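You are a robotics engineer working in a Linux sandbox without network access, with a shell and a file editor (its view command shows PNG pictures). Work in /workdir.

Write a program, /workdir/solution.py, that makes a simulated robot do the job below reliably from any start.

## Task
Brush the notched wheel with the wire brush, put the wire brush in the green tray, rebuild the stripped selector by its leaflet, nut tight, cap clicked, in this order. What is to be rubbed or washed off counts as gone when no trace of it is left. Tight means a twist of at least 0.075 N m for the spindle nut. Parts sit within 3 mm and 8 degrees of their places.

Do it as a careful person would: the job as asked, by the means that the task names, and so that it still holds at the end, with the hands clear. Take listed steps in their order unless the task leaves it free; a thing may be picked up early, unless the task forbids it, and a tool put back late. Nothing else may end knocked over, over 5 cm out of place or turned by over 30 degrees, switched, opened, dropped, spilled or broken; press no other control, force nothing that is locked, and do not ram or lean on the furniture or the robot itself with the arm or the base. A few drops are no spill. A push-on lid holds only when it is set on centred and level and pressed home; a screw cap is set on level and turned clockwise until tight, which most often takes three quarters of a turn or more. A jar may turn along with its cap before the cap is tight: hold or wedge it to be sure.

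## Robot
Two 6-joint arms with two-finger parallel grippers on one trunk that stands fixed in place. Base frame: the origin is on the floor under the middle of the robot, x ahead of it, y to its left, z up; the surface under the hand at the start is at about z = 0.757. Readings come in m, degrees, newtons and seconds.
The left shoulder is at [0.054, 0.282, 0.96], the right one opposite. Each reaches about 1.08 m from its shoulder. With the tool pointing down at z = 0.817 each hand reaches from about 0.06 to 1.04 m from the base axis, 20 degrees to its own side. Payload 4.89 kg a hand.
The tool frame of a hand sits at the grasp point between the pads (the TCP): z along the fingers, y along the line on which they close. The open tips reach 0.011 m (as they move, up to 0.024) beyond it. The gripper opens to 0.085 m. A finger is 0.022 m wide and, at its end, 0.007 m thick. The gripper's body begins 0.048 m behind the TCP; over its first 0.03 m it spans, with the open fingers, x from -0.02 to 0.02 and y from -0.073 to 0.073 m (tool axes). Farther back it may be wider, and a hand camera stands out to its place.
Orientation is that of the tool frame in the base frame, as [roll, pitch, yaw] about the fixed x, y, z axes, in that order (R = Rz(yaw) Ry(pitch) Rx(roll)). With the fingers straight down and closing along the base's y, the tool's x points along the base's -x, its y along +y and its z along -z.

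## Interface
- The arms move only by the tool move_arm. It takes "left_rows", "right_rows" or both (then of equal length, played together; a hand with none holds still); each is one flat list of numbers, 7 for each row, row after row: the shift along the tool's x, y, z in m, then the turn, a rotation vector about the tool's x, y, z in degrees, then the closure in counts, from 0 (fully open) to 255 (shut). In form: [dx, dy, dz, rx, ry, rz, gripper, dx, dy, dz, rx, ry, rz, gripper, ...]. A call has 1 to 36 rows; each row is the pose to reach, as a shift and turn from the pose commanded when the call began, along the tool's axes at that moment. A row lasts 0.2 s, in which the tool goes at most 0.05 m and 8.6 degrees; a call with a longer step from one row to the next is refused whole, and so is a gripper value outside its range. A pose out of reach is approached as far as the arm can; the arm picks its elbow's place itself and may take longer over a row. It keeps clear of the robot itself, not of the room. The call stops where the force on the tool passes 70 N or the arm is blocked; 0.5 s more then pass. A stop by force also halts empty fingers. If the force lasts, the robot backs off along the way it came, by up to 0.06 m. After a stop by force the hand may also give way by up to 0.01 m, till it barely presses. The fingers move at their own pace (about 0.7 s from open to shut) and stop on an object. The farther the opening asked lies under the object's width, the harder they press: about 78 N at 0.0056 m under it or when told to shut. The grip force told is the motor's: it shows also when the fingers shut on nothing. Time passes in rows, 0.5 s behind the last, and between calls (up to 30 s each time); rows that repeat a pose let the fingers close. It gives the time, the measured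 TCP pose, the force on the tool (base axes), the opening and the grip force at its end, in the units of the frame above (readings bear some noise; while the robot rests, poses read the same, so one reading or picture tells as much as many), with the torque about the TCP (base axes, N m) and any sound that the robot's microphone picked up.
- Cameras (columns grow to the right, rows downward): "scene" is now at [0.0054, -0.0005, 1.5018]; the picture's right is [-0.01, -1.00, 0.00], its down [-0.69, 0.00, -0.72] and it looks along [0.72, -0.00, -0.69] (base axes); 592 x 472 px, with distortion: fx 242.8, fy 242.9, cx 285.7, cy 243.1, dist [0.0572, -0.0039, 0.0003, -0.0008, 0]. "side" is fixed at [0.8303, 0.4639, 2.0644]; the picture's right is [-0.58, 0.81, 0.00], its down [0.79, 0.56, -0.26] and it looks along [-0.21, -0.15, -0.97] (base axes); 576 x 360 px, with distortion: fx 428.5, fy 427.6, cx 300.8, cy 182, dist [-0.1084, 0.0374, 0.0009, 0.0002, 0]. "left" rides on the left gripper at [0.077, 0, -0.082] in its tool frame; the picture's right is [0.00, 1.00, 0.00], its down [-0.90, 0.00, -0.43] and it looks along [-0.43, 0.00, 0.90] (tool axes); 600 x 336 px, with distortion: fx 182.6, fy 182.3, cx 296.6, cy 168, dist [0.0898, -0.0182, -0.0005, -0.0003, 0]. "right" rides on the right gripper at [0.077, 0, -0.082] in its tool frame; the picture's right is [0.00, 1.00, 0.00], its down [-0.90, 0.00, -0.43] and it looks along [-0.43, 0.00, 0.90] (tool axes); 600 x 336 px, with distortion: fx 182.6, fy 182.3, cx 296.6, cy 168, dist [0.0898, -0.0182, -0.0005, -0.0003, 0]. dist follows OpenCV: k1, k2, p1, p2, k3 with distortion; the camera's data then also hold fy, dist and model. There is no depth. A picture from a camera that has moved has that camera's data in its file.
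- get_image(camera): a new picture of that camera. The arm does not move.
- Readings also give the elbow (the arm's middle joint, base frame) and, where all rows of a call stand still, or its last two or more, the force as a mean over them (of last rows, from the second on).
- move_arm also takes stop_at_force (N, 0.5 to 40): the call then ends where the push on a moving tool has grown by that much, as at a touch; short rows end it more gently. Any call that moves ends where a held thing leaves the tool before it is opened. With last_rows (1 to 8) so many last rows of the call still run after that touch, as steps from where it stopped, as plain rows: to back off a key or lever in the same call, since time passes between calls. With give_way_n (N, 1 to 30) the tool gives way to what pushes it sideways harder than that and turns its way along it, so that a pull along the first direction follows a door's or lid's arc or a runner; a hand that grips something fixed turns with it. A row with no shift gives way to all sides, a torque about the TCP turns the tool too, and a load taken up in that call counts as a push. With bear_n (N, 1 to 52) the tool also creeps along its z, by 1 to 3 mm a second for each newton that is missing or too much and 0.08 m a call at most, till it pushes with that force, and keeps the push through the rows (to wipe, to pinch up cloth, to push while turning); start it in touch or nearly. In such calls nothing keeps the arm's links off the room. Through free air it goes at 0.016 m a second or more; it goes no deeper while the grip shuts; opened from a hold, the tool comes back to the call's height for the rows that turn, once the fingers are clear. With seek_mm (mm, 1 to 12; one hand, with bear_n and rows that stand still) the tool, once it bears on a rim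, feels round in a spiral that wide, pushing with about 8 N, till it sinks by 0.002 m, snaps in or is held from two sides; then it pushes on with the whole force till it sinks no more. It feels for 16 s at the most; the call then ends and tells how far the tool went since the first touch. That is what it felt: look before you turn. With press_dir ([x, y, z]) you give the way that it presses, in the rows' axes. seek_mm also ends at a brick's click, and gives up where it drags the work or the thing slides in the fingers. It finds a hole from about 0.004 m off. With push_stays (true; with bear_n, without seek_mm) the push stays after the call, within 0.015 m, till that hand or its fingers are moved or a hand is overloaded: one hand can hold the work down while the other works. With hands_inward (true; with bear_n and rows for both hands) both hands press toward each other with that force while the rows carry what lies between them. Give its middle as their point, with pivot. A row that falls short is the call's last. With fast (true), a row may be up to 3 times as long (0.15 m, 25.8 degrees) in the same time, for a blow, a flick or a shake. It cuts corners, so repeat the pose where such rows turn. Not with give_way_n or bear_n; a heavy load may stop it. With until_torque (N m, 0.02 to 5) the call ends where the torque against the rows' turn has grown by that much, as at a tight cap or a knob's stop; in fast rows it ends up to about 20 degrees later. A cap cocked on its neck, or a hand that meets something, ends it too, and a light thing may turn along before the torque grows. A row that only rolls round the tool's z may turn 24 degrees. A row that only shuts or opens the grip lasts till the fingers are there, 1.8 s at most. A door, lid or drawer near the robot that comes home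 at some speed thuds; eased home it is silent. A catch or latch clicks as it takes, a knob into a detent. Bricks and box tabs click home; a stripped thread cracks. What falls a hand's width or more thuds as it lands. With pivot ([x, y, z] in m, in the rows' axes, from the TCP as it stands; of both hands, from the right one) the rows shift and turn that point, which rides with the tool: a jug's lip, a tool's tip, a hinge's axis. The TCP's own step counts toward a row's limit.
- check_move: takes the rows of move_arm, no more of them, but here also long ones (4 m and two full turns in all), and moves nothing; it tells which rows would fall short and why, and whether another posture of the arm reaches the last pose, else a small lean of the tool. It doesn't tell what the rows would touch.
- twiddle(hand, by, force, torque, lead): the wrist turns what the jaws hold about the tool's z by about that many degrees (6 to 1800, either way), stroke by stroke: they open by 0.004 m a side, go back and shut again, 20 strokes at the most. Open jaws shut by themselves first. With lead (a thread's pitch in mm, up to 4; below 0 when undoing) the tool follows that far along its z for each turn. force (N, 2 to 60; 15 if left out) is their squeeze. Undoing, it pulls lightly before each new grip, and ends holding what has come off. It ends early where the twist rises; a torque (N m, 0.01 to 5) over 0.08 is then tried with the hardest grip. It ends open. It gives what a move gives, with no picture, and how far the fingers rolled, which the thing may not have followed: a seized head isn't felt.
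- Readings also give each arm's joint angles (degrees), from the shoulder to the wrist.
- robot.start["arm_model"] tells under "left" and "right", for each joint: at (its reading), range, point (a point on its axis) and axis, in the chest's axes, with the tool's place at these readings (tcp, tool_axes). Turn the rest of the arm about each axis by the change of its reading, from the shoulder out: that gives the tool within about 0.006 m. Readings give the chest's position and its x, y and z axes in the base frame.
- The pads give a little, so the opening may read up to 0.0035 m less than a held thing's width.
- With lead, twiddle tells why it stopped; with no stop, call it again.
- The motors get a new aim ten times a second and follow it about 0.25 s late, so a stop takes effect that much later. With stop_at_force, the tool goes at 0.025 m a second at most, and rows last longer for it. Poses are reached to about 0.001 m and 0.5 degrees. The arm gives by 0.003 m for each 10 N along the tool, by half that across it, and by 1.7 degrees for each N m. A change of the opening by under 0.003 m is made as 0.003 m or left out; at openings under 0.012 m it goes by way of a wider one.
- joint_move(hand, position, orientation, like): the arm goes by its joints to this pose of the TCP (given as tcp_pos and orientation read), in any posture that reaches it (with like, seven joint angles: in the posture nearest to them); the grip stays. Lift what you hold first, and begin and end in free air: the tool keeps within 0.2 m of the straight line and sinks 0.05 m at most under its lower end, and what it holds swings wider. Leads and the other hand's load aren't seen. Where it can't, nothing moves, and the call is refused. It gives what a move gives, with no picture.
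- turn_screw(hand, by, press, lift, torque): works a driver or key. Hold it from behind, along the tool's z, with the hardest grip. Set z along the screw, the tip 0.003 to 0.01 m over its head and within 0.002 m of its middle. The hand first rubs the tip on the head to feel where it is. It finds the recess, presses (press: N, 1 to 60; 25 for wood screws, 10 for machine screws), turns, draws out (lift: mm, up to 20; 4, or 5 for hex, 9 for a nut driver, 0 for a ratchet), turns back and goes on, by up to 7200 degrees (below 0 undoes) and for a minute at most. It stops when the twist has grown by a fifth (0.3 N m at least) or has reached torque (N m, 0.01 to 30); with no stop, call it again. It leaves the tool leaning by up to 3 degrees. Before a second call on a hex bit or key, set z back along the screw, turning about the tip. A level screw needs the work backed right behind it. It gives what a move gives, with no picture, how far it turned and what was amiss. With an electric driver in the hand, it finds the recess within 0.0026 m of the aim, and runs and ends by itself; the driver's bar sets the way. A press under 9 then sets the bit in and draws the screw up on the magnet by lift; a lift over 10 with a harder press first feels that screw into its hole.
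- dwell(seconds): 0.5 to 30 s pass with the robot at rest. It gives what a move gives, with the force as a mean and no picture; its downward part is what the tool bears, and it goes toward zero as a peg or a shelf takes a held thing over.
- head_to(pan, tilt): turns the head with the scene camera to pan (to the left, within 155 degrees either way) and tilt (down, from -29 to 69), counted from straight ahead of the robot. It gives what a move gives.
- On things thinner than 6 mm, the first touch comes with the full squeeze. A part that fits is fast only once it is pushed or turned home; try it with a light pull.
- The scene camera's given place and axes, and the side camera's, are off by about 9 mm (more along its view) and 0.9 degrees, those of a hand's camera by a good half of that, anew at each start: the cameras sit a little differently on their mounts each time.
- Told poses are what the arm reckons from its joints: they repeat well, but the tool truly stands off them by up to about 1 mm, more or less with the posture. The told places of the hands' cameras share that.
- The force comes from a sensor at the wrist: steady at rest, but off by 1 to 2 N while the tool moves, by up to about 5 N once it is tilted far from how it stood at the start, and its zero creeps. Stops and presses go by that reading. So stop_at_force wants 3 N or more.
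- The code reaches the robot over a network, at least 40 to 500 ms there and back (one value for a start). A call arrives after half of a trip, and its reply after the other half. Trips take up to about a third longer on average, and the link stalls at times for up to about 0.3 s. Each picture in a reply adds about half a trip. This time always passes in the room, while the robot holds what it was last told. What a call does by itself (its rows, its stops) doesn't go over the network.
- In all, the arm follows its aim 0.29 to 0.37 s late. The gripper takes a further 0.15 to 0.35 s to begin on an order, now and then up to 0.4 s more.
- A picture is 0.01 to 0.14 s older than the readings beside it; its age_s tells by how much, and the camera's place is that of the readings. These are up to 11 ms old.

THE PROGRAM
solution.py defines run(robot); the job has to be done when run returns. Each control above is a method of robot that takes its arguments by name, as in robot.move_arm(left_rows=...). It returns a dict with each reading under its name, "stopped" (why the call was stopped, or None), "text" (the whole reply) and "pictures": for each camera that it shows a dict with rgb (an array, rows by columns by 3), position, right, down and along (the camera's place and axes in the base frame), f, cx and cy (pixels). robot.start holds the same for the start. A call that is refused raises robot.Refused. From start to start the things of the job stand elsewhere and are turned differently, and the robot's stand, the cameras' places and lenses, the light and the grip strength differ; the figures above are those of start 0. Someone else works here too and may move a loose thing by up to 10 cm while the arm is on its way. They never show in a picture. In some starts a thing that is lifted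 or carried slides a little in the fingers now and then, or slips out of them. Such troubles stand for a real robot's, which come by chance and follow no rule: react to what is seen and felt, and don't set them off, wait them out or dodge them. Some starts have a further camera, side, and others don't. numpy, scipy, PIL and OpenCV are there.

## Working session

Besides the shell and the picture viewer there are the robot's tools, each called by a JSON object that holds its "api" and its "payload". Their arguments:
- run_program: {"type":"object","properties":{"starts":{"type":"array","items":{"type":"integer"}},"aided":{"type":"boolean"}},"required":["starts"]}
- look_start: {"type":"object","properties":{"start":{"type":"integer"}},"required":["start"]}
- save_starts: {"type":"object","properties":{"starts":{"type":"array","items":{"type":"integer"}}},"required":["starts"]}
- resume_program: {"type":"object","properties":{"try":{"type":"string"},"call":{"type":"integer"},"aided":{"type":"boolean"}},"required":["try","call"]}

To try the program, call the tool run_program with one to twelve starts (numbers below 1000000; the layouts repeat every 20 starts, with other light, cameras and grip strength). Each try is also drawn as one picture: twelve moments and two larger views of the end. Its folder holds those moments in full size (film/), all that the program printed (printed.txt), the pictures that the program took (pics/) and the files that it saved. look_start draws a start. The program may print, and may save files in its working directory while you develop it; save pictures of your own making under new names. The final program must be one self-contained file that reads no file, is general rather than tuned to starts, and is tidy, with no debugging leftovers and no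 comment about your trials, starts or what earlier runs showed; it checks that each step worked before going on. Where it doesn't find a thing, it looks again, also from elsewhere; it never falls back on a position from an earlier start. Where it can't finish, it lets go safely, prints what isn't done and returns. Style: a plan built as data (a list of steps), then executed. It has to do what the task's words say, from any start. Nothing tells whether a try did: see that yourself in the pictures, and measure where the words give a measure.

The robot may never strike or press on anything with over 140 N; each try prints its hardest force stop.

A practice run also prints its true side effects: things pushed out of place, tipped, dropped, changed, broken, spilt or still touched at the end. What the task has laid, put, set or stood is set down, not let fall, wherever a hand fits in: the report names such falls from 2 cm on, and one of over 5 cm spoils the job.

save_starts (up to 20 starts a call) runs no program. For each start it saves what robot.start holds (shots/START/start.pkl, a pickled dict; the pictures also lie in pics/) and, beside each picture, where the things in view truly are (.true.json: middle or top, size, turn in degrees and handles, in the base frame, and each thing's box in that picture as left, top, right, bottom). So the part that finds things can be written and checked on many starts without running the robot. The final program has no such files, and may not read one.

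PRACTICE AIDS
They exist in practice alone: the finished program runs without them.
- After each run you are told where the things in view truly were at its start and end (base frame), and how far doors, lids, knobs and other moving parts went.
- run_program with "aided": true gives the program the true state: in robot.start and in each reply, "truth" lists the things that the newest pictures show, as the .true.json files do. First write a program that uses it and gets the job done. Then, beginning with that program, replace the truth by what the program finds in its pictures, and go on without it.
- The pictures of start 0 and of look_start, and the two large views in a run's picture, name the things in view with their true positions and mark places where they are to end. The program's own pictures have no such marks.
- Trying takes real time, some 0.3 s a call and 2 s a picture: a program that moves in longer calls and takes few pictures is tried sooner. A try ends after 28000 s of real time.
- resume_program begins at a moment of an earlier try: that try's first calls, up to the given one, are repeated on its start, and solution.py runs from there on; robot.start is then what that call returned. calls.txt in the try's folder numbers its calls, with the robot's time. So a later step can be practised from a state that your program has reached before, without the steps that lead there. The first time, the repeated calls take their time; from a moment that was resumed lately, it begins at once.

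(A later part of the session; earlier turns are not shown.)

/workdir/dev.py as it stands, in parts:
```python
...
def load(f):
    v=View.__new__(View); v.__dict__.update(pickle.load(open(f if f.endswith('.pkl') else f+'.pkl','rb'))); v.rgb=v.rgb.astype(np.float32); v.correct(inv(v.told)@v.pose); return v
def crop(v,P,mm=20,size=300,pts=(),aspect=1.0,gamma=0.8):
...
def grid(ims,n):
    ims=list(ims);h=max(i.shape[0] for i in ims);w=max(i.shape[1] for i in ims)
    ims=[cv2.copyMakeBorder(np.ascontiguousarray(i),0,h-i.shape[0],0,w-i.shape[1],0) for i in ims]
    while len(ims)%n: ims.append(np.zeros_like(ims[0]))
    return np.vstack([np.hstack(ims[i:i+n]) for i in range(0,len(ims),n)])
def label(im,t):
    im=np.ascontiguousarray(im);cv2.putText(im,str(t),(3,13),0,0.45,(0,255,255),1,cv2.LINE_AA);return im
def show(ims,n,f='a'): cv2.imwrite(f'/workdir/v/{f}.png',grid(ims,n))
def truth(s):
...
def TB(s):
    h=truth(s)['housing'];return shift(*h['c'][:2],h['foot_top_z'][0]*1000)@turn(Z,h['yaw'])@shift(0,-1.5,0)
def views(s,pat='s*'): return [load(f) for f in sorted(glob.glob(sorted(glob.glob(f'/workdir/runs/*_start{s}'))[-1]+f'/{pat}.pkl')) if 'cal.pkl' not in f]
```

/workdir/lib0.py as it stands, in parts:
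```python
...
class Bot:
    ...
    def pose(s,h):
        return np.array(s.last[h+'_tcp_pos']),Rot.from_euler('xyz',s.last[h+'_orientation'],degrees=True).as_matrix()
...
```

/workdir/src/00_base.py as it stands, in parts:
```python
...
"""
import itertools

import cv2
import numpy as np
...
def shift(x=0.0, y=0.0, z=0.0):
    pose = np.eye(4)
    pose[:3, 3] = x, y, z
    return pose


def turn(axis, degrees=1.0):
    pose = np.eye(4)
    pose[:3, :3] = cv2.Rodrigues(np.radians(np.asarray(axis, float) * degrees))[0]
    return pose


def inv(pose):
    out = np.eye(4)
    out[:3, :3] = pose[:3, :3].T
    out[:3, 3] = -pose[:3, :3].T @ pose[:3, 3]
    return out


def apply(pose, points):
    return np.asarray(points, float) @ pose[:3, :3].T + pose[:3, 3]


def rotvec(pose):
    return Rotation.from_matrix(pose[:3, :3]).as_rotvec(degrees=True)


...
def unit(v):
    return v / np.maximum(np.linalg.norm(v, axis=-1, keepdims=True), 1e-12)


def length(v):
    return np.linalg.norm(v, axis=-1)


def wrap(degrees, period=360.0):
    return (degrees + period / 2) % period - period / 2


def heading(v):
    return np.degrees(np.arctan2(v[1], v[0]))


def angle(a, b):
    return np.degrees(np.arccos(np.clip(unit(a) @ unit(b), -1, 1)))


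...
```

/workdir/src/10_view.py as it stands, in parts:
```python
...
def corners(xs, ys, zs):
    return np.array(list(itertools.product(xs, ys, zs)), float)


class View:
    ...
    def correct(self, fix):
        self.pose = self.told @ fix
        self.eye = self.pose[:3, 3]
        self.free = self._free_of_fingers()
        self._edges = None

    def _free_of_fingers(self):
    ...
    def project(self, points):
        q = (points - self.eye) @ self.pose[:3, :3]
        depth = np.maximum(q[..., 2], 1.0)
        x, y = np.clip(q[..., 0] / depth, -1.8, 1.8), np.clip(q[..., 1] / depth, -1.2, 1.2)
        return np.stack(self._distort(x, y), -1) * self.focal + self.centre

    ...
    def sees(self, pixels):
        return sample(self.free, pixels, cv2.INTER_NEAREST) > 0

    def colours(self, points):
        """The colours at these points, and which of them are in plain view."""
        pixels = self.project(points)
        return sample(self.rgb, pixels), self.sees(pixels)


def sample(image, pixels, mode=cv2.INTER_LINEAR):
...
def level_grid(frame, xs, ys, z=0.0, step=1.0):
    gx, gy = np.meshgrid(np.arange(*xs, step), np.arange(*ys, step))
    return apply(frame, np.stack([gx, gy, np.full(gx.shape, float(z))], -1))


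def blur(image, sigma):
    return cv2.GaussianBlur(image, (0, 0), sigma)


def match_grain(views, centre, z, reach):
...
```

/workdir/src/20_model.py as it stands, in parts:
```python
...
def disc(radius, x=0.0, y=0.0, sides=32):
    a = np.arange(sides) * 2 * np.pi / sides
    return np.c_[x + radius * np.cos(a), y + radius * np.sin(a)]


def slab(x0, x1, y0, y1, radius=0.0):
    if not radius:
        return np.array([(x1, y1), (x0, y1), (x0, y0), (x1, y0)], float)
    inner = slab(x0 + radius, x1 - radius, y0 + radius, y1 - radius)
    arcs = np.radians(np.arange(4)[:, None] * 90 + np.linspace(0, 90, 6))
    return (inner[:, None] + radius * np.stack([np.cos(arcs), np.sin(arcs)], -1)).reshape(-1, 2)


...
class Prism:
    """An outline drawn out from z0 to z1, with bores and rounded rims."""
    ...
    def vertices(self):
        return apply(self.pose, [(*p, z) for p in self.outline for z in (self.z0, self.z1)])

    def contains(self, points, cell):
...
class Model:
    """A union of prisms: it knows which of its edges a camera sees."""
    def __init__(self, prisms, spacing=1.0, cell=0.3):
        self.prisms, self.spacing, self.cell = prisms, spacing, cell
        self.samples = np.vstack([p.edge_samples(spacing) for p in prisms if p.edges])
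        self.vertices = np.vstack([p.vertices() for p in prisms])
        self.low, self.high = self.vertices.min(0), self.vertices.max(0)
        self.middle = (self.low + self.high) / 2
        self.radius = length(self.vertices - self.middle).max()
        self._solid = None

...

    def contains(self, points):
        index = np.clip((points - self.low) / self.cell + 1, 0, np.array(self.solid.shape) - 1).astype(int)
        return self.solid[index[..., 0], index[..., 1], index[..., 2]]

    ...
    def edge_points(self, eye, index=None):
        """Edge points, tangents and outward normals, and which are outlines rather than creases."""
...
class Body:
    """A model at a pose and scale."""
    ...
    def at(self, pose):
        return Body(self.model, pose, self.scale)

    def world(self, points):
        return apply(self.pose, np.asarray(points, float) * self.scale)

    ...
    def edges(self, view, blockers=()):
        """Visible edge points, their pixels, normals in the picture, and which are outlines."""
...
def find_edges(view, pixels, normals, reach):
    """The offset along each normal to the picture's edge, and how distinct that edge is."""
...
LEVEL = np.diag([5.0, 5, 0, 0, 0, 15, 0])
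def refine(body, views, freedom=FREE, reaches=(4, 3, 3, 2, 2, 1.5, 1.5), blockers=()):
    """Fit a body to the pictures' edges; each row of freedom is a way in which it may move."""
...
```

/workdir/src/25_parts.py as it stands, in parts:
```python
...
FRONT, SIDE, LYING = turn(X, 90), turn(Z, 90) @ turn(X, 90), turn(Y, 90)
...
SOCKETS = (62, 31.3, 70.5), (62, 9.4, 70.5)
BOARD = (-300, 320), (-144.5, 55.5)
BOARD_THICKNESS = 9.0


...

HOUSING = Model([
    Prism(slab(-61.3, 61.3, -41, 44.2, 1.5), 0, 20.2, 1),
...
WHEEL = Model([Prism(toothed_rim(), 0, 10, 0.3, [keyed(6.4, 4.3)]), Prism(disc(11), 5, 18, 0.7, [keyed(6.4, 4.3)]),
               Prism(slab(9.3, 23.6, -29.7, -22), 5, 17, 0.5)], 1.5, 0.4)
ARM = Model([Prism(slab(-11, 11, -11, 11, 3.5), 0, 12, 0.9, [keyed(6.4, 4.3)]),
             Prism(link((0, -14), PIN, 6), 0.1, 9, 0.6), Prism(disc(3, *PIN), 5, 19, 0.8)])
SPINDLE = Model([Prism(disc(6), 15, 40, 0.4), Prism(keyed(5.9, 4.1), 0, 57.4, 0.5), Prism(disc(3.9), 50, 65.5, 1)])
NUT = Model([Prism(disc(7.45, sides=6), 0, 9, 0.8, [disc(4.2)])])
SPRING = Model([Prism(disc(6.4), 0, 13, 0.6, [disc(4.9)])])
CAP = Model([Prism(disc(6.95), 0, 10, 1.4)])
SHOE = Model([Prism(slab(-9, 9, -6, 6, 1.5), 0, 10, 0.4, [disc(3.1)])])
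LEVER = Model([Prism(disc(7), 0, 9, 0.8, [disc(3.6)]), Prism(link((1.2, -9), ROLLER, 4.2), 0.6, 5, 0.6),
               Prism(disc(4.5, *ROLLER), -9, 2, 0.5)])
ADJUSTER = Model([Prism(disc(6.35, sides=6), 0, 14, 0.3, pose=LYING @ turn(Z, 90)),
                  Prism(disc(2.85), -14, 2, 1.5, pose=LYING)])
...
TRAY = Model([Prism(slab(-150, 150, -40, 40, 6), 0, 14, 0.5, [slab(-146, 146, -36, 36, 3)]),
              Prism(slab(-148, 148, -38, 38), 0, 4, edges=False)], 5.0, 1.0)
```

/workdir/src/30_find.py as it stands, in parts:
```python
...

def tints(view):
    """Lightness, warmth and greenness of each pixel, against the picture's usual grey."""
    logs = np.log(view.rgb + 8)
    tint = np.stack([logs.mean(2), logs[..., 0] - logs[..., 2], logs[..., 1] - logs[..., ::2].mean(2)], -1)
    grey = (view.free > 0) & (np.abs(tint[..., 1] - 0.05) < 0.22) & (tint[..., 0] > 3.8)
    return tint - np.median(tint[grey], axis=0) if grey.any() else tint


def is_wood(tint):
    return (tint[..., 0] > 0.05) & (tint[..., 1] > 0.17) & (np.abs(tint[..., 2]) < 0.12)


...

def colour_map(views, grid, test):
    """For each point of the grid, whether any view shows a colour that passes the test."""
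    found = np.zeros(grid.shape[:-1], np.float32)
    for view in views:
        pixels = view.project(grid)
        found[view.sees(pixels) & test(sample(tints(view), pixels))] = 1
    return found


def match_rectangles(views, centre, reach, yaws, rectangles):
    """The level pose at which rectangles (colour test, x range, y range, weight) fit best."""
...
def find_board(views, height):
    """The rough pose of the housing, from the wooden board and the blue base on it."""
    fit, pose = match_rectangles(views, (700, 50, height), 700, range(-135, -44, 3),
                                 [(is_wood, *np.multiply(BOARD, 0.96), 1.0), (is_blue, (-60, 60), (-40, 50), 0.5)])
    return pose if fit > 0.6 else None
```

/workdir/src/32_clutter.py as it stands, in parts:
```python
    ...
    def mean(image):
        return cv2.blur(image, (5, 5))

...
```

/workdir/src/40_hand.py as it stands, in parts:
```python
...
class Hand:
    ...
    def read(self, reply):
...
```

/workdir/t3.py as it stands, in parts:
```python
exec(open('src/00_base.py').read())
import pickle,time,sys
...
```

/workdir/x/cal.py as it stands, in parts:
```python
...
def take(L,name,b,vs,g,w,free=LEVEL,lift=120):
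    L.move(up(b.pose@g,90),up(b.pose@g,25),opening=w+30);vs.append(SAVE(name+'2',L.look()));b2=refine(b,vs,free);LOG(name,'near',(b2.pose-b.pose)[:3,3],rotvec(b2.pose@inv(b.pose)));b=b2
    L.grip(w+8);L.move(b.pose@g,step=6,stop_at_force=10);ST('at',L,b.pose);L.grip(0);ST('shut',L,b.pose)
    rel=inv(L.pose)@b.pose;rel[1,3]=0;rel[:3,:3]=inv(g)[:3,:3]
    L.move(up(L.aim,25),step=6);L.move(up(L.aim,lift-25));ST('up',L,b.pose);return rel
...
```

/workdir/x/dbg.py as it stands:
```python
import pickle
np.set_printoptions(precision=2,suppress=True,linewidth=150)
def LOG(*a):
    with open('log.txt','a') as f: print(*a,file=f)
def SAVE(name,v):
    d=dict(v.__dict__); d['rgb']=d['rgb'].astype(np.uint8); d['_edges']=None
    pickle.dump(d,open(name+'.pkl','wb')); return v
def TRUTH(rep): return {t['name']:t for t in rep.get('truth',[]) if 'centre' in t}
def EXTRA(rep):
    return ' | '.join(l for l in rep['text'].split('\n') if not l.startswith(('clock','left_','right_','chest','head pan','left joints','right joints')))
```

View /workdir/v/a.png

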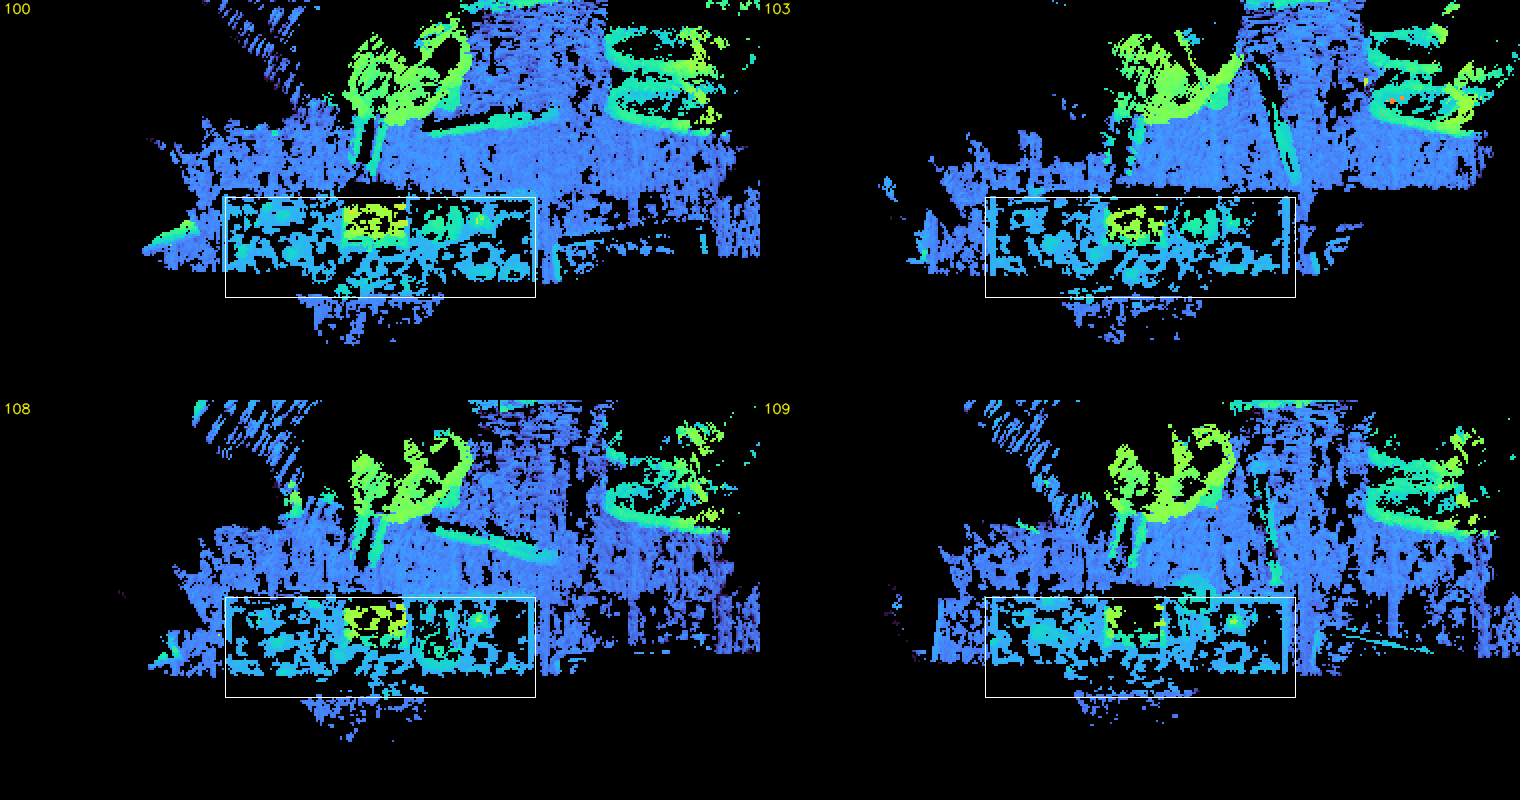

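```bash
cd /workdir && cat > t.py <<'E'
from dev import *
ims=[]
for s in (101,103,105,107,108):
    vs=views(s,'sl*');T=truth(s)
    for n in 'spring lever nut cap shoe arm'.split():
        P=T[n]['c'];ok=sorted([v for v in vs if v.sees(v.project(P+corners((-9,9),(-9,9),(0,)))).all()],key=lambda v:length(v.eye-P))
        for v in (ok+ok)[:2]: ims.append(label(crop(v,P,36 if n=='arm' else 24,130),int(length(v.eye-P))))
show(ims,12)
E
python3 t.py
```

```text
(no output)
```

View /workdir/v/a.png

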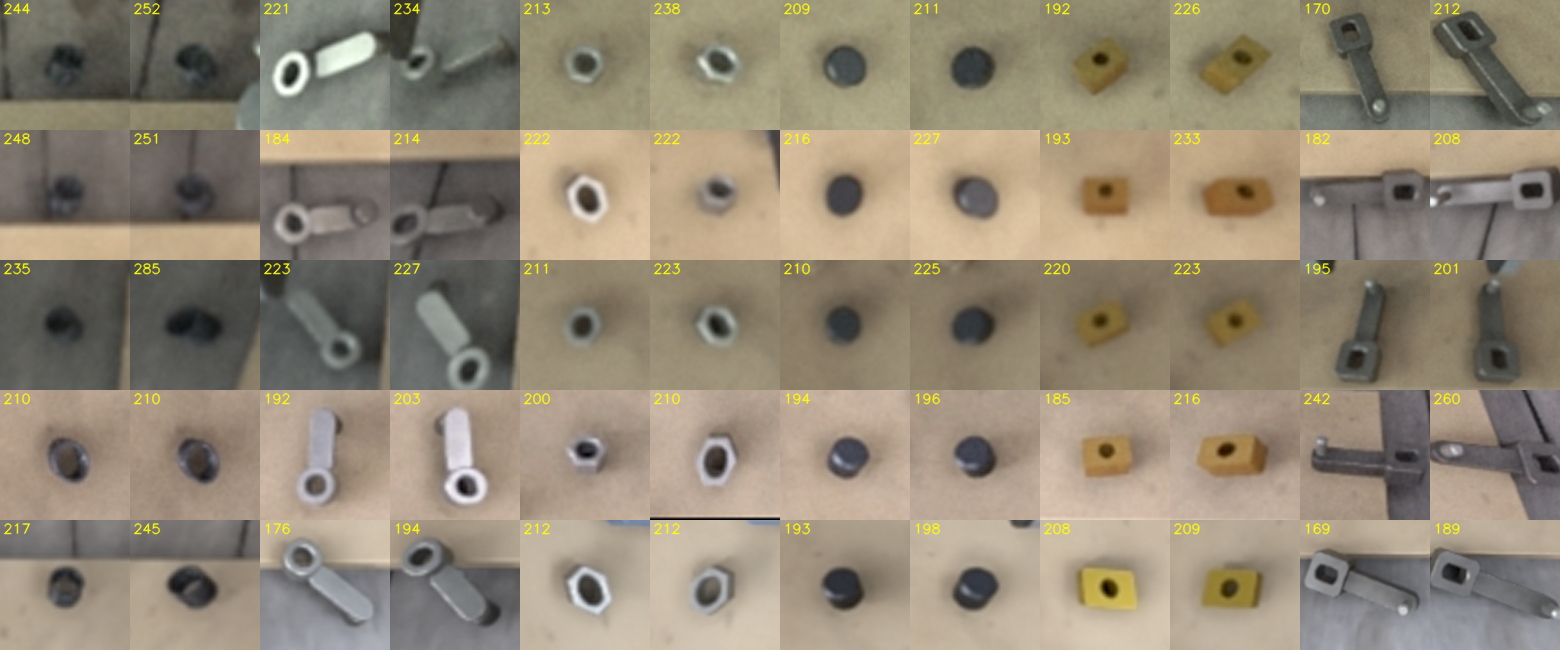

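```bash
cd /workdir && python3 - <<'E'
s=open('src/00_base.py').read()
s=s.replace("import itertools\n","import itertools\nfrom functools import cached_property\n")
open('src/00_base.py','w').write(s)

s=open('src/10_view.py').read()
s=s.replace("        self._edges = None\n","")
s=s.replace('''    def colours(self, points):''','''    @cached_property
    def tint(self):
        """Lightness, warmth and greenness of each pixel, against the picture's usual grey."""
        logs = np.log(self.rgb + 8)
        tint = np.stack([logs.mean(2), logs[..., 0] - logs[..., 2], logs[..., 1] - logs[..., ::2].mean(2)], -1)
        grey = (self.free > 0) & (np.abs(tint[..., 1] - 0.05) < 0.22) & (tint[..., 0] > 3.8)
        return tint - np.median(tint[grey], axis=0) if grey.any() else tint

    @cached_property
    def edge_field(self):
        """Complex numbers: how distinct the edge at each pixel is, at twice the angle of its normal."""
        logs = blur(np.log(self.rgb + 25), 0.6)
        dx, dy = (cv2.Scharr(logs, -1, *order, scale=1 / 32) for order in ((1, 0), (0, 1)))
        field = ((dx + 1j * dy) ** 2).mean(2)
        return (field / (cv2.dilate(np.abs(field), np.ones((3, 3))) + 0.025 ** 2) * self.free).astype(np.complex64)

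    def shows(self, point, radius):
        """The share of a ball round this point that is in plain view."""
        return self.sees(self.project(point + radius * 0.6 * corners(*[(-1, 0, 1)] * 3))).mean()

    def colours(self, points):''')
s=s.replace('''def blur(image, sigma):
''','''def blur(image, sigma):
    if np.iscomplexobj(image):
        return blur(image.real, sigma) + 1j * blur(image.imag, sigma)
''')
open('src/10_view.py','w').write(s)

s=open('src/20_model.py').read()
a=s.index("        self._solid = None");b=s.index("    def contains(self, points):\n        index")
s=s[:a]+'''
    @cached_property
    def solid(self):
        axes = [np.arange(a - self.cell / 2, b + 1.5 * self.cell, self.cell) for a, b in zip(self.low, self.high)]
        solid = np.zeros([len(a) for a in axes], bool)
        for prism in self.prisms:
            box = prism.vertices()
            part = tuple(slice(*np.searchsorted(a, (lo, hi))) for a, lo, hi in zip(axes, box.min(0), box.max(0)))
            cells = np.stack(np.meshgrid(*[a[s] for a, s in zip(axes, part)], indexing="ij"), -1)
            solid[part] |= prism.contains(cells, self.cell)
        return solid

    @cached_property
    def skin(self):
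        return self.low + (np.argwhere(self.solid & ~ndimage.binary_erosion(self.solid)) - 0.5) * self.cell

    @cached_property
    def mass_centre(self):
        return self.low + (np.argwhere(self.solid).mean(0) - 0.5) * self.cell

    @cached_property
    def feelers(self):
        """A few points of the edges, spread over the whole model."""
        points = self.samples[:, :3] + self.samples[:, 12:13] * (self.samples[:, 6:9] + self.samples[:, 9:12])
        chosen, distance = [], length(points - self.middle)
        for _ in range(48):
            chosen.append(points[distance.argmax()])
            distance = np.minimum(distance, length(points - chosen[-1]))
        return np.array(chosen)

    @cached_property
    def aspects(self):
        """Directions all round, with some edge points and tangents that are seen from each."""
        k = np.arange(200) + 0.5
        height = 1 - k / 100
        directions = np.c_[np.sqrt(1 - height ** 2)[:, None] * np.c_[np.cos(2.4 * k), np.sin(2.4 * k)], height]
        points, tangents = [], []
        for direction in directions:
            seen, along, _, outline, _ = self.edge_points(self.middle + direction * max(220, 4 * self.radius))
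            run = np.cumsum(np.where(outline, 1, 0.4))
            some = np.searchsorted(run, (np.arange(44) + 0.5) / 44 * run[-1])
            points.append(seen[some])
            tangents.append(along[some])
        return directions, np.array(points), np.array(tangents)

'''+s[b:]
open('src/20_model.py','w').write(s)

s=open('src/25_parts.py').read()
s=s.replace("BOARD = (-300, 320), (-144.5, 55.5)\nBOARD_THICKNESS = 9.0\n","BOARD_SPAN = (-300, 320), (-144.5, 55.5)\nSPINDLE_STAND = (210, 10)\n")
s=s.replace("HOUSING = Model([",'''BOARD = Model([
    Prism(slab(*BOARD_SPAN[0], *BOARD_SPAN[1]), -9, 0, 0.5),
    Prism(slab(196, 224, -4, 24), 0, 18.4, bores=[disc(7, *SPINDLE_STAND)], edges=False),
    Prism(slab(103, 110, -34, 38), 0, 8, edges=False), Prism(slab(150.5, 157.5, -34, 38), 0, 8, edges=False),
    Prism(disc(6.5, -240, 11), 0, 9.5, edges=False), Prism(disc(3, -240, 11), 0, 18, edges=False),
    Prism(disc(4.3, -110, -100), 0, 8, edges=False)], 6.0, 1.0)
HOUSING = Model([''')
open('src/25_parts.py','w').write(s)

s=open('src/30_find.py').read()
a=s.index("def tints");b=s.index("def is_wood")
s=s[:a]+s[b:]
s=s.replace("tints(view)","view.tint").replace("np.multiply(BOARD,","np.multiply(BOARD_SPAN,")
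open('src/30_find.py','w').write(s)
s=open('x/dbg.py').read()
s=s.replace("d['_edges']=None","d.pop('tint',0); d.pop('edge_field',0); d.pop('soft_edges',0); d.pop('free',0)")
open('x/dbg.py','w').write(s)
E
cat > t.py <<'E'
from dev import *
for s in range(100,110):
    vs=views(s,'sl*')+(views(s,'sr*') if s!=105 else []);cal=views(s,'cl*');T=truth(s)
    z=float(open(f'runs/018_start{s}/log.txt').readline().split()[-1])
    t=time.time();P=find_board(vs,z+8.6)
    b=refine(Body(BOARD,P,0.96),vs+cal,np.diag([10,10,0,0,0,3,3.]),(14,12,9,6,4,3,2,2))
    h=refine(Body(HOUSING,b.pose,b.scale),vs[:10],np.diag([5,5,2,0,0,3,0.]))
    h2=refine(Body(HOUSING,b.pose,b.scale),vs[:10],np.diag([5,5,2,0,0,3,2.]))
    d=inv(b.pose)@h.pose
    fit,P=match_rectangles(vs,apply(b.pose,[500,-50,-3]),400,range(-180,0,4),[(is_green,(-144,144),(-38,38),1)])
    tr=refine(Body(TRAY,shift(0,0,z-P[2,3])@P,b.scale),vs,LEVEL,(6,4,3,2,2))
    print(s,'%.3f %.3f'%(b.scale,h2.scale),T['tray']['size'][0]/.3,d[:3,3],rotvec(d)[2].round(2),(inv(TB(s))@h.pose)[:3,3],'tray %.2f'%fit,tr.middle-T['tray']['c'],wrap(heading(tr.pose[:,0])-T['tray']['yaw'],180).round(1),'%.1fs'%(time.time()-t))
    pickle.dump((z,b.pose,b.scale,h.pose,tr.pose),open(f'runs/018_start{s}/world.p','wb'))
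E
python3 t.py
```

```text
100 0.999 0.993 1.0 [-0.15 -0.14  0.71] -0.01 [-0.62 -0.09  1.33] tray 1.11 [1.08 2.3  1.19] 1.0 2.7s
101 0.984 0.978 0.9833333333333333 [-0.57 -0.85  1.39] 0.01 [-1.2  -0.3   0.78] tray 1.12 [ 3.03  0.63 -0.21] -0.2 2.2s
102 0.966 0.962 0.9666666666666667 [-0.03 -0.14  0.5 ] -0.05 [ 0.48 -0.03  1.14] tray 1.13 [0.25 1.76 0.83] -0.5 2.2s
103 0.945 0.940 0.9466666666666667 [ 0.07 -0.18 -0.24] 0.33 [-0.3  -0.71  0.42] tray 1.15 [-1.82 -1.18  0.6 ] 0.3 2.3s
104 0.950 0.945 0.95 [ 0.12 -0.29  0.42] 0.15 [ 0.13 -0.49  0.68] tray 1.14 [ 3.12 -1.38  0.26] -0.9 2.3s
105 0.924 0.921 0.9266666666666667 [ 0.36  0.72 -0.53] 0.08 [-0.63  0.51 -0.45] tray 0.95 [ 4.79 23.77 -0.23] 1.7 1.8s
106 0.953 0.949 0.9533333333333333 [ 0.23 -0.4   0.79] 0.15 [-0.5  -0.05  0.3 ] tray 1.14 [-0.64 -1.28 -0.45] 0.1 2.3s
107 0.953 0.949 0.9533333333333333 [ 0.4  -0.47  0.78] -0.14 [ 0.45 -1.27  0.38] tray 1.14 [ 1.4  -0.5  -0.36] 1.7 2.2s
108 0.978 0.973 0.98 [ 0.34 -0.38  0.77] 0.04 [-0.1  -0.52  0.6 ] tray 1.14 [ 0.52 -0.79  0.16] 1.4 2.1s
109 0.938 0.935 0.94 [ 0.25 -0.01  0.28] 0.05 [-0.74 -0.29 -0.05] tray 1.15 [-0.9  -0.31 -0.47] 0.1 2.3s
```

```bash
cd /workdir && cat > src/27_kinds.py <<'E'
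def turns(axis, degrees):
    return [turn(axis, d) for d in degrees]


def combined(*choices):
    return [np.linalg.multi_dot([np.eye(4), *poses]) for poses in itertools.product(*choices)]


class Kind:
    """What is known of a loose part.

    head: the middle of its most compact feature; lies: the orientations in which it is looked for;
    rests: the ways in which it lies on a flat top; colour: a test that its pixels pass.
    """

    def __init__(self, model, head, lies, rests, colour):
        self.model, self.head, self.lies, self.rests, self.colour = model, np.array(head), np.array(lies), rests, colour


def is_brass(tint):
    return tint[..., 1] > 0.55


def is_steel(tint):
    return tint[..., 1] < 0.22


def is_black(tint):
    return (tint[..., 1] < 0.15) & (tint[..., 0] < 0.1)


def is_wood(tint):
    return (tint[..., 0] > 0.05) & (tint[..., 1] > 0.17) & (np.abs(tint[..., 2]) < 0.12)


def is_blue(tint):
    return tint[..., 1] < -0.3


def is_green(tint):
    return tint[..., 2] > 0.22


UPRIGHT = [np.eye(4)]
TILTS = UPRIGHT + [turn(turn(Z, a)[:3, 0], tilt) for tilt in (8, 16, 24) for a in range(0, 360, 30 if tilt > 8 else 60)]
ROLLS = turns(Y, (0, 90, 180, 270))
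ALONG_LEVER = [turn(Z, -7)]
KINDS = {
    "wheel": Kind(WHEEL, (0, 0, 15), combined(TILTS, turns(Z, range(0, 360, 12))), UPRIGHT, is_steel),
    "spindle": Kind(SPINDLE, (0, 0, 58), turns(Z, range(0, 180, 15)) + combined(turns(Z, range(0, 360, 5)), [LYING]),
                    UPRIGHT, is_steel),
    "arm": Kind(ARM, (0, 0, 8), combined(turns(Z, range(0, 360, 5)), turns(X, range(-30, 31, 10)), ROLLS), UPRIGHT, is_steel),
    "lever": Kind(LEVER, (0, 0, 5), combined(turns(Z, range(0, 360, 8)), turns(X, range(-36, 37, 9)), ROLLS, ALONG_LEVER),
                  UPRIGHT, is_steel),
    "adjuster": Kind(ADJUSTER, (6, 0, 0), turns(Z, range(0, 360, 10)) + combined(turns(Z, (0, 20, 40)), [LYING]), UPRIGHT, is_brass),
    "shoe": Kind(SHOE, (0, 0, 5), combined(turns(Z, range(0, 180, 10)), [np.eye(4), FRONT, LYING]), UPRIGHT, is_brass),
    "nut": Kind(NUT, (0, 0, 5), turns(Z, range(0, 60, 12)) + combined(turns(Z, range(0, 180, 15)), [FRONT]), UPRIGHT, is_steel),
    "cap": Kind(CAP, (0, 0, 5), UPRIGHT + combined(turns(Z, range(0, 180, 15)), [FRONT]), UPRIGHT, is_black),
    "spring": Kind(SPRING, (0, 0, 7), UPRIGHT + combined(turns(Z, range(0, 180, 15)), [FRONT]), UPRIGHT, is_black),
}


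E
python3 - <<'E'
s=open('src/30_find.py').read()
a=s.index("def is_wood");b=s.index("def colour_map")
s=s[:a]+s[b:]
open('src/30_find.py','w').write(s)
s=open('src/10_view.py').read()
s=s.replace('''    def shows(self''','''    @cached_property
    def soft_edges(self):
        return blur(self.edge_field, 0.7).astype(np.complex64)

    def shows(self''')
open('src/10_view.py','w').write(s)
E
cat > src/34_search.py <<'E'
class Relief:
    """The height of everything on the bench, in cells of 1 mm."""

    CORNER, SHAPE = np.array([150, -1000]), (1100, 1900)

    def __init__(self, bench, bodies=(), clutter=None):
        self.bench = bench
        self.z = np.full(self.SHAPE, bench, np.float32)
        if clutter is not None:
            self.add(clutter)
            self.z = self.grown(2)
        for body in bodies:
            self.add(body.world(body.model.skin))
        self.z = cv2.morphologyEx(self.z, cv2.MORPH_CLOSE, np.ones((3, 3)))

    def cells(self, points):
        return tuple(np.clip(points[..., i] - self.CORNER[i] + 0.5, 0, self.SHAPE[i] - 1).astype(np.int32) for i in (0, 1))

    def add(self, points):
        np.maximum.at(self.z, self.cells(points), points[:, 2].astype(np.float32))

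    def grown(self, margin):
        return cv2.dilate(self.z, cv2.getStructuringElement(cv2.MORPH_ELLIPSE, (2 * margin + 1,) * 2))

    @cached_property
    def support(self):
        return cv2.erode(self.z, np.ones((3, 3)))

    def lift(self, points):
        """How far each set of points has to rise to rest on what lies under it."""
        return (self.support[self.cells(points)] - points[..., 2]).max(-1)


def best_views(views, point, radius, count):
    merit = [view.shows(point, radius) ** 2 / length(view.eye - point) for view in views]
    return [views[i] for i in np.argsort(merit)[::-1][:count] if merit[i] > 0.4 * max(merit)]


def compact_spots(views, relief, grid, count):
    """Places over the grid where the views agree on edges of many directions, as round a small part."""
    ground = relief.support[relief.cells(grid)]
    corner_maps = [blur(np.abs(v.edge_field), 3.5) - np.abs(blur(v.edge_field, 3.5)) for v in views]
    layers = []
    for height in (7, 16):
        points = np.dstack([grid[..., :2], blur(ground, 2) + height])
        total, weights = 0, 1e-3
        for view, corner_map in zip(views, corner_maps):
            pixels = view.project(points)
            weight = view.sees(pixels) * (150 / length(points - view.eye)) ** 3
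            total, weights = total + weight * np.sqrt(sample(corner_map, pixels).clip(0)), weights + weight
        layers.append(total / (weights + 0.1))
    merit = np.max(layers, 0).astype(np.float32)
    peaks = (merit == cv2.dilate(merit, np.ones((7, 7)))) & (ground < relief.bench + 25)
    return points[peaks][np.argsort(-merit[peaks])[:count]] - 8 * Z


def guess_poses(kind, scale, spot, views, relief, reach=6.0):
    """Bodies of this kind, with their heads near the spot, whose edges match the views best."""
    model, lies = kind.model, kind.lies[:, :3, :3]
    offsets = level_grid(np.eye(4), *[(-reach, reach + 0.1)] * 2, 0, 1.5).reshape(-1, 3)
    places = (spot + offsets[length(offsets) <= reach + 0.1]).astype(np.float32)
    feelers = ((model.feelers - kind.head) * scale @ lies.transpose(0, 2, 1)).astype(np.float32)
    lifts = relief.lift(places[:, None, None] + feelers)
    centres = lifts + (lies @ (model.mass_centre - kind.head))[:, 2] * scale
    place, lie = np.nonzero(centres < centres.min(1, keepdims=True) + 0.3 * model.radius + 2)
    heads = places[place] + lifts[place, lie, None] * Z
    directions, all_points, all_tangents = model.aspects
    fit = 0
    for view in views:
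        aspect = (unit(view.eye - spot) @ lies @ directions.T).argmax(1)
        points = spot + (all_points[aspect] - kind.head) * scale @ lies.transpose(0, 2, 1)
        pixels = view.project(points)
        along = unit(view.project(points + all_tangents[aspect] @ lies.transpose(0, 2, 1)) - pixels)
        phase = -((along[..., 0] - 1j * along[..., 1]) ** 2).astype(np.complex64)
        pixels = pixels.astype(np.float32)[lie] + (view.project(heads) - view.project(spot) + 0.5).astype(np.float32)[:, None]
        index = pixels[..., 1].astype(np.int32) * view.free.shape[1] + pixels[..., 0].astype(np.int32)
        fit += (view.soft_edges.take(index, mode="clip") * phase[lie]).real.mean(1) / len(views)
    bodies = []
    while len(bodies) < 4 and fit.max() > 0:
        best = fit.argmax()
        bodies.append(Body(model, shift(*heads[best]) @ kind.lies[lie[best]] @ shift(*-kind.head * scale), scale))
        bodies[-1].score = fit[best] * colour_share(kind, bodies[-1], views)
        fit[(np.einsum("nij,ij->n", lies, lies[lie[best]]) > 2.6)[lie]] = 0
    return bodies


def colour_share(kind, body, views):
    inside = body.world(body.model.skin[::len(body.model.skin) // 150])
    shares = [kind.colour(sample(view.tint, view.project(inside))).mean() for view in views]
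    return np.clip(0.2 + np.mean(shares) / 0.7, 0, 1)


def rate(body, views, blockers=()):
    """How well the body's edges show in the views: 0 for not at all, 1 for all of them plainly."""
    total, weights = 0, 10.0
    for view in views:
        _, pixels, normals, outline, _ = body.edges(view, blockers)
        if len(pixels):
            field = sample(view.edge_field.view(np.float32).reshape(*view.free.shape, 2), pixels) @ [1, 1j]
            weight = np.where(outline, 1, 0.4)
            total, weights = total + weight @ (field * (normals @ [1, -1j]) ** 2).real, weights + weight.sum()
    return total / weights


def search(kind, scale, spots, views, relief, tries=10):
    """The bodies of this kind that fit best at these spots, best first."""
    guesses = []
    for spot in spots:
        near = best_views(views, spot, 12, 3)
        if len(near) > 1:
            guesses += guess_poses(kind, scale, spot, near, relief)
    bodies = []
    for guess in sorted(guesses, key=lambda body: -body.score)[:tries]:
        near = best_views(views, guess.middle, guess.model.radius, 5)
        body = refine(guess, near, np.diag([3, 3, 1, 5, 5, 10, 0]), (2.5, 2, 2, 1.5, 1.5))
        afloat = max(abs(relief.lift(body.world(body.model.feelers))) - 2, 0)
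        body.score = rate(body, near) * colour_share(kind, body, near) / (1 + (afloat / 6) ** 2)
        bodies.append(body)
    return sorted(bodies, key=lambda body: -body.score)


E
cat > t.py <<'E'
from dev import *
for s in map(int,sys.argv[1:]):
    vs=views(s,'sl*')+(views(s,'sr*') if s!=105 else []);T=truth(s)
    z,bp,sc,hp,tp=pickle.load(open(f'runs/018_start{s}/world.p','rb'))
    t=time.time();rel=Relief(z,[Body(BOARD,bp,sc),Body(HOUSING,hp,sc)])
    spots=compact_spots(vs,rel,level_grid(bp,(-360,380),(-220,120),0,2),40)
    print(s,'%.1fs'%(time.time()-t),' '.join('%s#%d(%.0f)'%(n[:4],(d:=length(spots[:,:2]-T[n]['c'][:2])).argmin(),d.min()) for n in list(KINDS)+['adjuster2']))
    for n,k in KINDS.items():
        if n=='spindle': continue
        t=time.time();bs=search(k,sc,spots[:30],vs,rel);out=[]
        for b in bs:
            w=min(T,key=lambda m:length(T[m]['c']-b.middle));d=length(T[w]['c']-b.middle)
            out.append('%s:%.0f t%.0f %.2f'%(w[:4] if d<30 else '-',min(d,99),angle(b.pose[:3,2],Z),b.score))
        print('   ',n,'t%d'%T[n]['tilt'],'%.1fs'%(time.time()-t),' | '.join(out[:5]))
E
python3 t.py 101 103 108
```

```text
101 0.9s whee#6(5) spin#36(20) arm#21(9) leve#24(3) adju#26(14) shoe#23(3) nut#12(3) cap#20(3) spri#30(5) adju#7(16)
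    wheel t0 4.8s whee:1 t2 0.38 | whee:3 t4 0.29 | whee:2 t5 0.25 | whee:1 t14 0.20 | whee:24 t26 0.08
    arm t0 6.9s -:82 t94 0.19 | -:89 t86 0.18 | -:91 t171 0.16 | leve:29 t81 0.16 | -:37 t80 0.15
    lever t18 7.6s leve:3 t20 0.33 | leve:7 t165 0.28 | cap:11 t171 0.21 | leve:7 t4 0.19 | -:60 t26 0.19
    adjuster t90 0.8s adju:1 t1 0.46 | adju:14 t2 0.30 | adju:14 t2 0.30 | adju:5 t2 0.23 | shoe:5 t5 0.18
    shoe t0 0.8s shoe:1 t1 0.54 | shoe:1 t1 0.54 | shoe:2 t97 0.48 | adju:10 t77 0.30 | adju:9 t76 0.29
    nut t0 0.6s cap:1 t3 0.36 | cap:1 t107 0.31 | cap:1 t86 0.29 | cap:1 t93 0.28 | nut:1 t6 0.28
    cap t0 0.6s cap:1 t1 0.59 | cap:1 t83 0.43 | cap:1 t88 0.41 | cap:1 t89 0.38 | -:99 t90 0.25
    spring t0 0.6s cap:2 t2 0.43 | cap:1 t88 0.35 | cap:1 t91 0.30 | cap:1 t88 0.28 | -:99 t94 0.25
103 0.4s whee#6(7) spin#18(1) arm#15(8) leve#0(14) adju#14(12) shoe#12(6) nut#5(2) cap#25(3) spri#10(4) adju#23(14)
    wheel t0 5.0s whee:1 t1 0.39 | whee:1 t2 0.34 | whee:1 t1 0.31 | whee:1 t1 0.22 | leve:27 t26 0.07
    arm t27 9.0s -:52 t95 0.29 | arm:15 t95 0.28 | -:87 t89 0.25 | -:43 t180 0.25 | -:85 t168 0.25
    lever t168 7.5s leve:10 t12 0.39 | leve:7 t159 0.35 | arm:21 t98 0.28 | -:99 t96 0.27 | leve:7 t13 0.26
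    adjuster t90 0.7s adju:1 t4 0.43 | adju:1 t2 0.37 | adju:13 t3 0.22 | adju:14 t2 0.22 | shoe:6 t2 0.20
    shoe t0 0.7s shoe:1 t1 0.52 | shoe:1 t92 0.45 | adju:5 t74 0.36 | shoe:5 t81 0.32 | adju:7 t95 0.26
    nut t0 0.5s cap:0 t5 0.40 | nut:1 t2 0.37 | cap:0 t90 0.33 | cap:0 t94 0.32 | spri:1 t2 0.32
    cap t0 0.5s cap:1 t2 0.62 | cap:0 t85 0.49 | cap:0 t91 0.47 | cap:0 t93 0.45 | spri:1 t6 0.40
    spring t0 0.5s cap:1 t4 0.44 | spri:1 t4 0.33 | cap:1 t91 0.33 | spri:1 t3 0.33 | cap:1 t89 0.32
108 0.5s whee#31(3) spin#18(1) arm#9(9) leve#28(18) adju#29(12) shoe#10(5) nut#7(2) cap#20(5) spri#13(5) adju#22(4)
    wheel t8 4.8s -:76 t18 0.09 | spin:12 t18 0.08 | arm:28 t28 0.07 | spin:11 t23 0.07 | spin:13 t25 0.07
    arm t27 8.6s arm:5 t165 0.26 | -:94 t102 0.25 | spri:26 t103 0.20 | arm:5 t10 0.20 | -:48 t171 0.17
    lever t0 7.0s arm:13 t174 0.23 | leve:6 t153 0.23 | spri:12 t9 0.21 | leve:2 t27 0.21 | leve:5 t87 0.21
    adjuster t90 0.7s adju:1 t2 0.48 | adju:1 t4 0.43 | adju:1 t4 0.43 | adju:13 t2 0.29 | adju:12 t5 0.28
    shoe t0 0.6s shoe:2 t0 0.64 | shoe:2 t0 0.64 | shoe:2 t89 0.50 | shoe:2 t89 0.50 | shoe:4 t95 0.34
    nut t0 0.4s cap:2 t2 0.41 | nut:1 t1 0.41 | cap:1 t88 0.34 | spri:1 t4 0.33 | cap:2 t95 0.32
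    cap t0 0.4s cap:2 t3 0.61 | cap:1 t90 0.52 | cap:2 t97 0.47 | spri:1 t6 0.47 | cap:2 t99 0.47
    spring t0 0.4s spri:1 t3 0.46 | cap:2 t3 0.44 | cap:2 t92 0.34 | cap:2 t94 0.33 | nut:1 t5 0.30
```

```bash
cd /workdir && cat > t2.py <<'E'
from dev import *
B=shift(721.5,182.85,766)@turn(Z,-87.84);T=truth(0)
rel=Relief(757,[Body(BOARD,B),Body(HOUSING,B)])
def rate2(body,views):
    tot=w=0
    for v in views:
        _,px,n,o,_=body.edges(v)
        if not len(px): continue
        off,tr=find_edges(v,px,n,1.5)
        f=sample(v.edge_field.view(np.float32).reshape(*v.free.shape,2),px+n*off[:,None])@[1,1j]
        c=(f*(n@[1,-1j])**2).real/(abs(f)+1e-6)
        e=tr*np.exp(-.5*(off/.6)**2)*c.clip(0)**4
        ww=np.where(o,1,.6);tot+=ww@e;w+=ww.sum()
    return tot/w
for n,ks in (('lever',['lever','arm','nut']),('arm',['arm','lever']),('nut',['nut','cap','spring']),('cap',['nut','cap','spring']),('spring',['nut','cap','spring']),('shoe',['shoe','adjuster'])):
    vs=[load(f'runs/007_start0/{n}{i}') for i in range(4)]
    print(n,[(int(length(v.eye-T[n]['c'])),int(angle(v.eye-T[n]['c'],Z))) for v in vs])
    r=24 if n=='arm' else 16 if n=='lever' else 0
    spots=level_grid(shift(*T[n]['c']),(-r,r+1),(-r,r+1),0,8).reshape(-1,3)
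    for k in ks:
        bs=search(KINDS[k],1,spots,vs,rel)
        print('   ',k,' | '.join('d%.0f t%.0f %.2f %.2f'%(length(T[n]['c']-b.middle),angle(b.pose[:3,2],Z),b.score,rate2(b,vs)) for b in bs[:6]))
E
python3 t2.py
```

```text
lever [(104, 0), (123, 44), (115, 34), (121, 38)]
    lever d1 t18 0.49 0.51 | d1 t18 0.49 0.51 | d7 t168 0.36 0.34 | d2 t22 0.33 0.32 | d4 t174 0.26 0.22 | d3 t29 0.25 0.21
    arm d15 t87 0.17 0.15 | d15 t86 0.16 0.14 | d20 t91 0.12 0.12 | d17 t93 0.12 0.11 | d10 t169 0.11 0.10 | d9 t89 0.11 0.10
    nut d15 t7 0.26 0.21 | d15 t6 0.25 0.18 | d15 t3 0.24 0.18 | d15 t6 0.23 0.19 | d12 t91 0.23 0.17 | d14 t89 0.22 0.18
arm [(102, 1), (119, 46), (119, 39), (118, 39)]
    arm d1 t0 0.56 0.61 | d1 t0 0.56 0.61 | d1 t0 0.56 0.61 | d0 t1 0.50 0.52 | d4 t172 0.33 0.32 | d5 t0 0.30 0.33
    lever d13 t99 0.21 0.17 | d13 t101 0.21 0.17 | d11 t160 0.18 0.16 | d14 t12 0.17 0.17 | d15 t93 0.17 0.16 | d9 t19 0.16 0.15
nut [(107, 1), (122, 44), (123, 37), (123, 37)]
    nut d1 t2 0.42 0.51 | d1 t2 0.42 0.50 | d1 t90 0.19 0.17 | d4 t88 0.18 0.15
    cap d1 t4 0.26 0.44 | d2 t90 0.21 0.29 | d2 t89 0.19 0.26 | d2 t87 0.18 0.26
    spring d1 t2 0.26 0.36 | d2 t86 0.17 0.24 | d2 t92 0.16 0.22 | d2 t87 0.16 0.20
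cap [(105, 0), (124, 43), (123, 37), (123, 37)]
    nut d1 t0 0.41 0.27 | d1 t88 0.26 0.16 | d1 t99 0.25 0.16 | d1 t83 0.22 0.13
    cap d1 t2 0.72 0.81 | d1 t101 0.44 0.37 | d1 t92 0.39 0.23 | d1 t95 0.39 0.29
    spring d1 t5 0.42 0.36 | d1 t87 0.32 0.22 | d1 t91 0.30 0.23 | d1 t90 0.29 0.20
spring [(104, 0), (121, 45), (121, 38), (121, 38)]
    nut d1 t3 0.36 0.28 | d1 t4 0.36 0.27 | d1 t94 0.25 0.18 | d2 t91 0.19 0.15
    cap d1 t3 0.50 0.45 | d1 t103 0.44 0.36 | d0 t96 0.39 0.33 | d1 t97 0.37 0.30
    spring d1 t1 0.54 0.58 | d1 t85 0.33 0.29 | d1 t91 0.32 0.26 | d1 t86 0.31 0.27
shoe [(107, 1), (123, 43), (123, 37), (123, 37)]
    shoe d1 t0 0.71 0.72 | d1 t96 0.56 0.51 | d1 t2 0.53 0.41 | d3 t86 0.30 0.31
    adjuster d4 t3 0.18 0.19 | d10 t7 0.14 0.12 | d6 t6 0.14 0.13 | d9 t2 0.13 0.16
```

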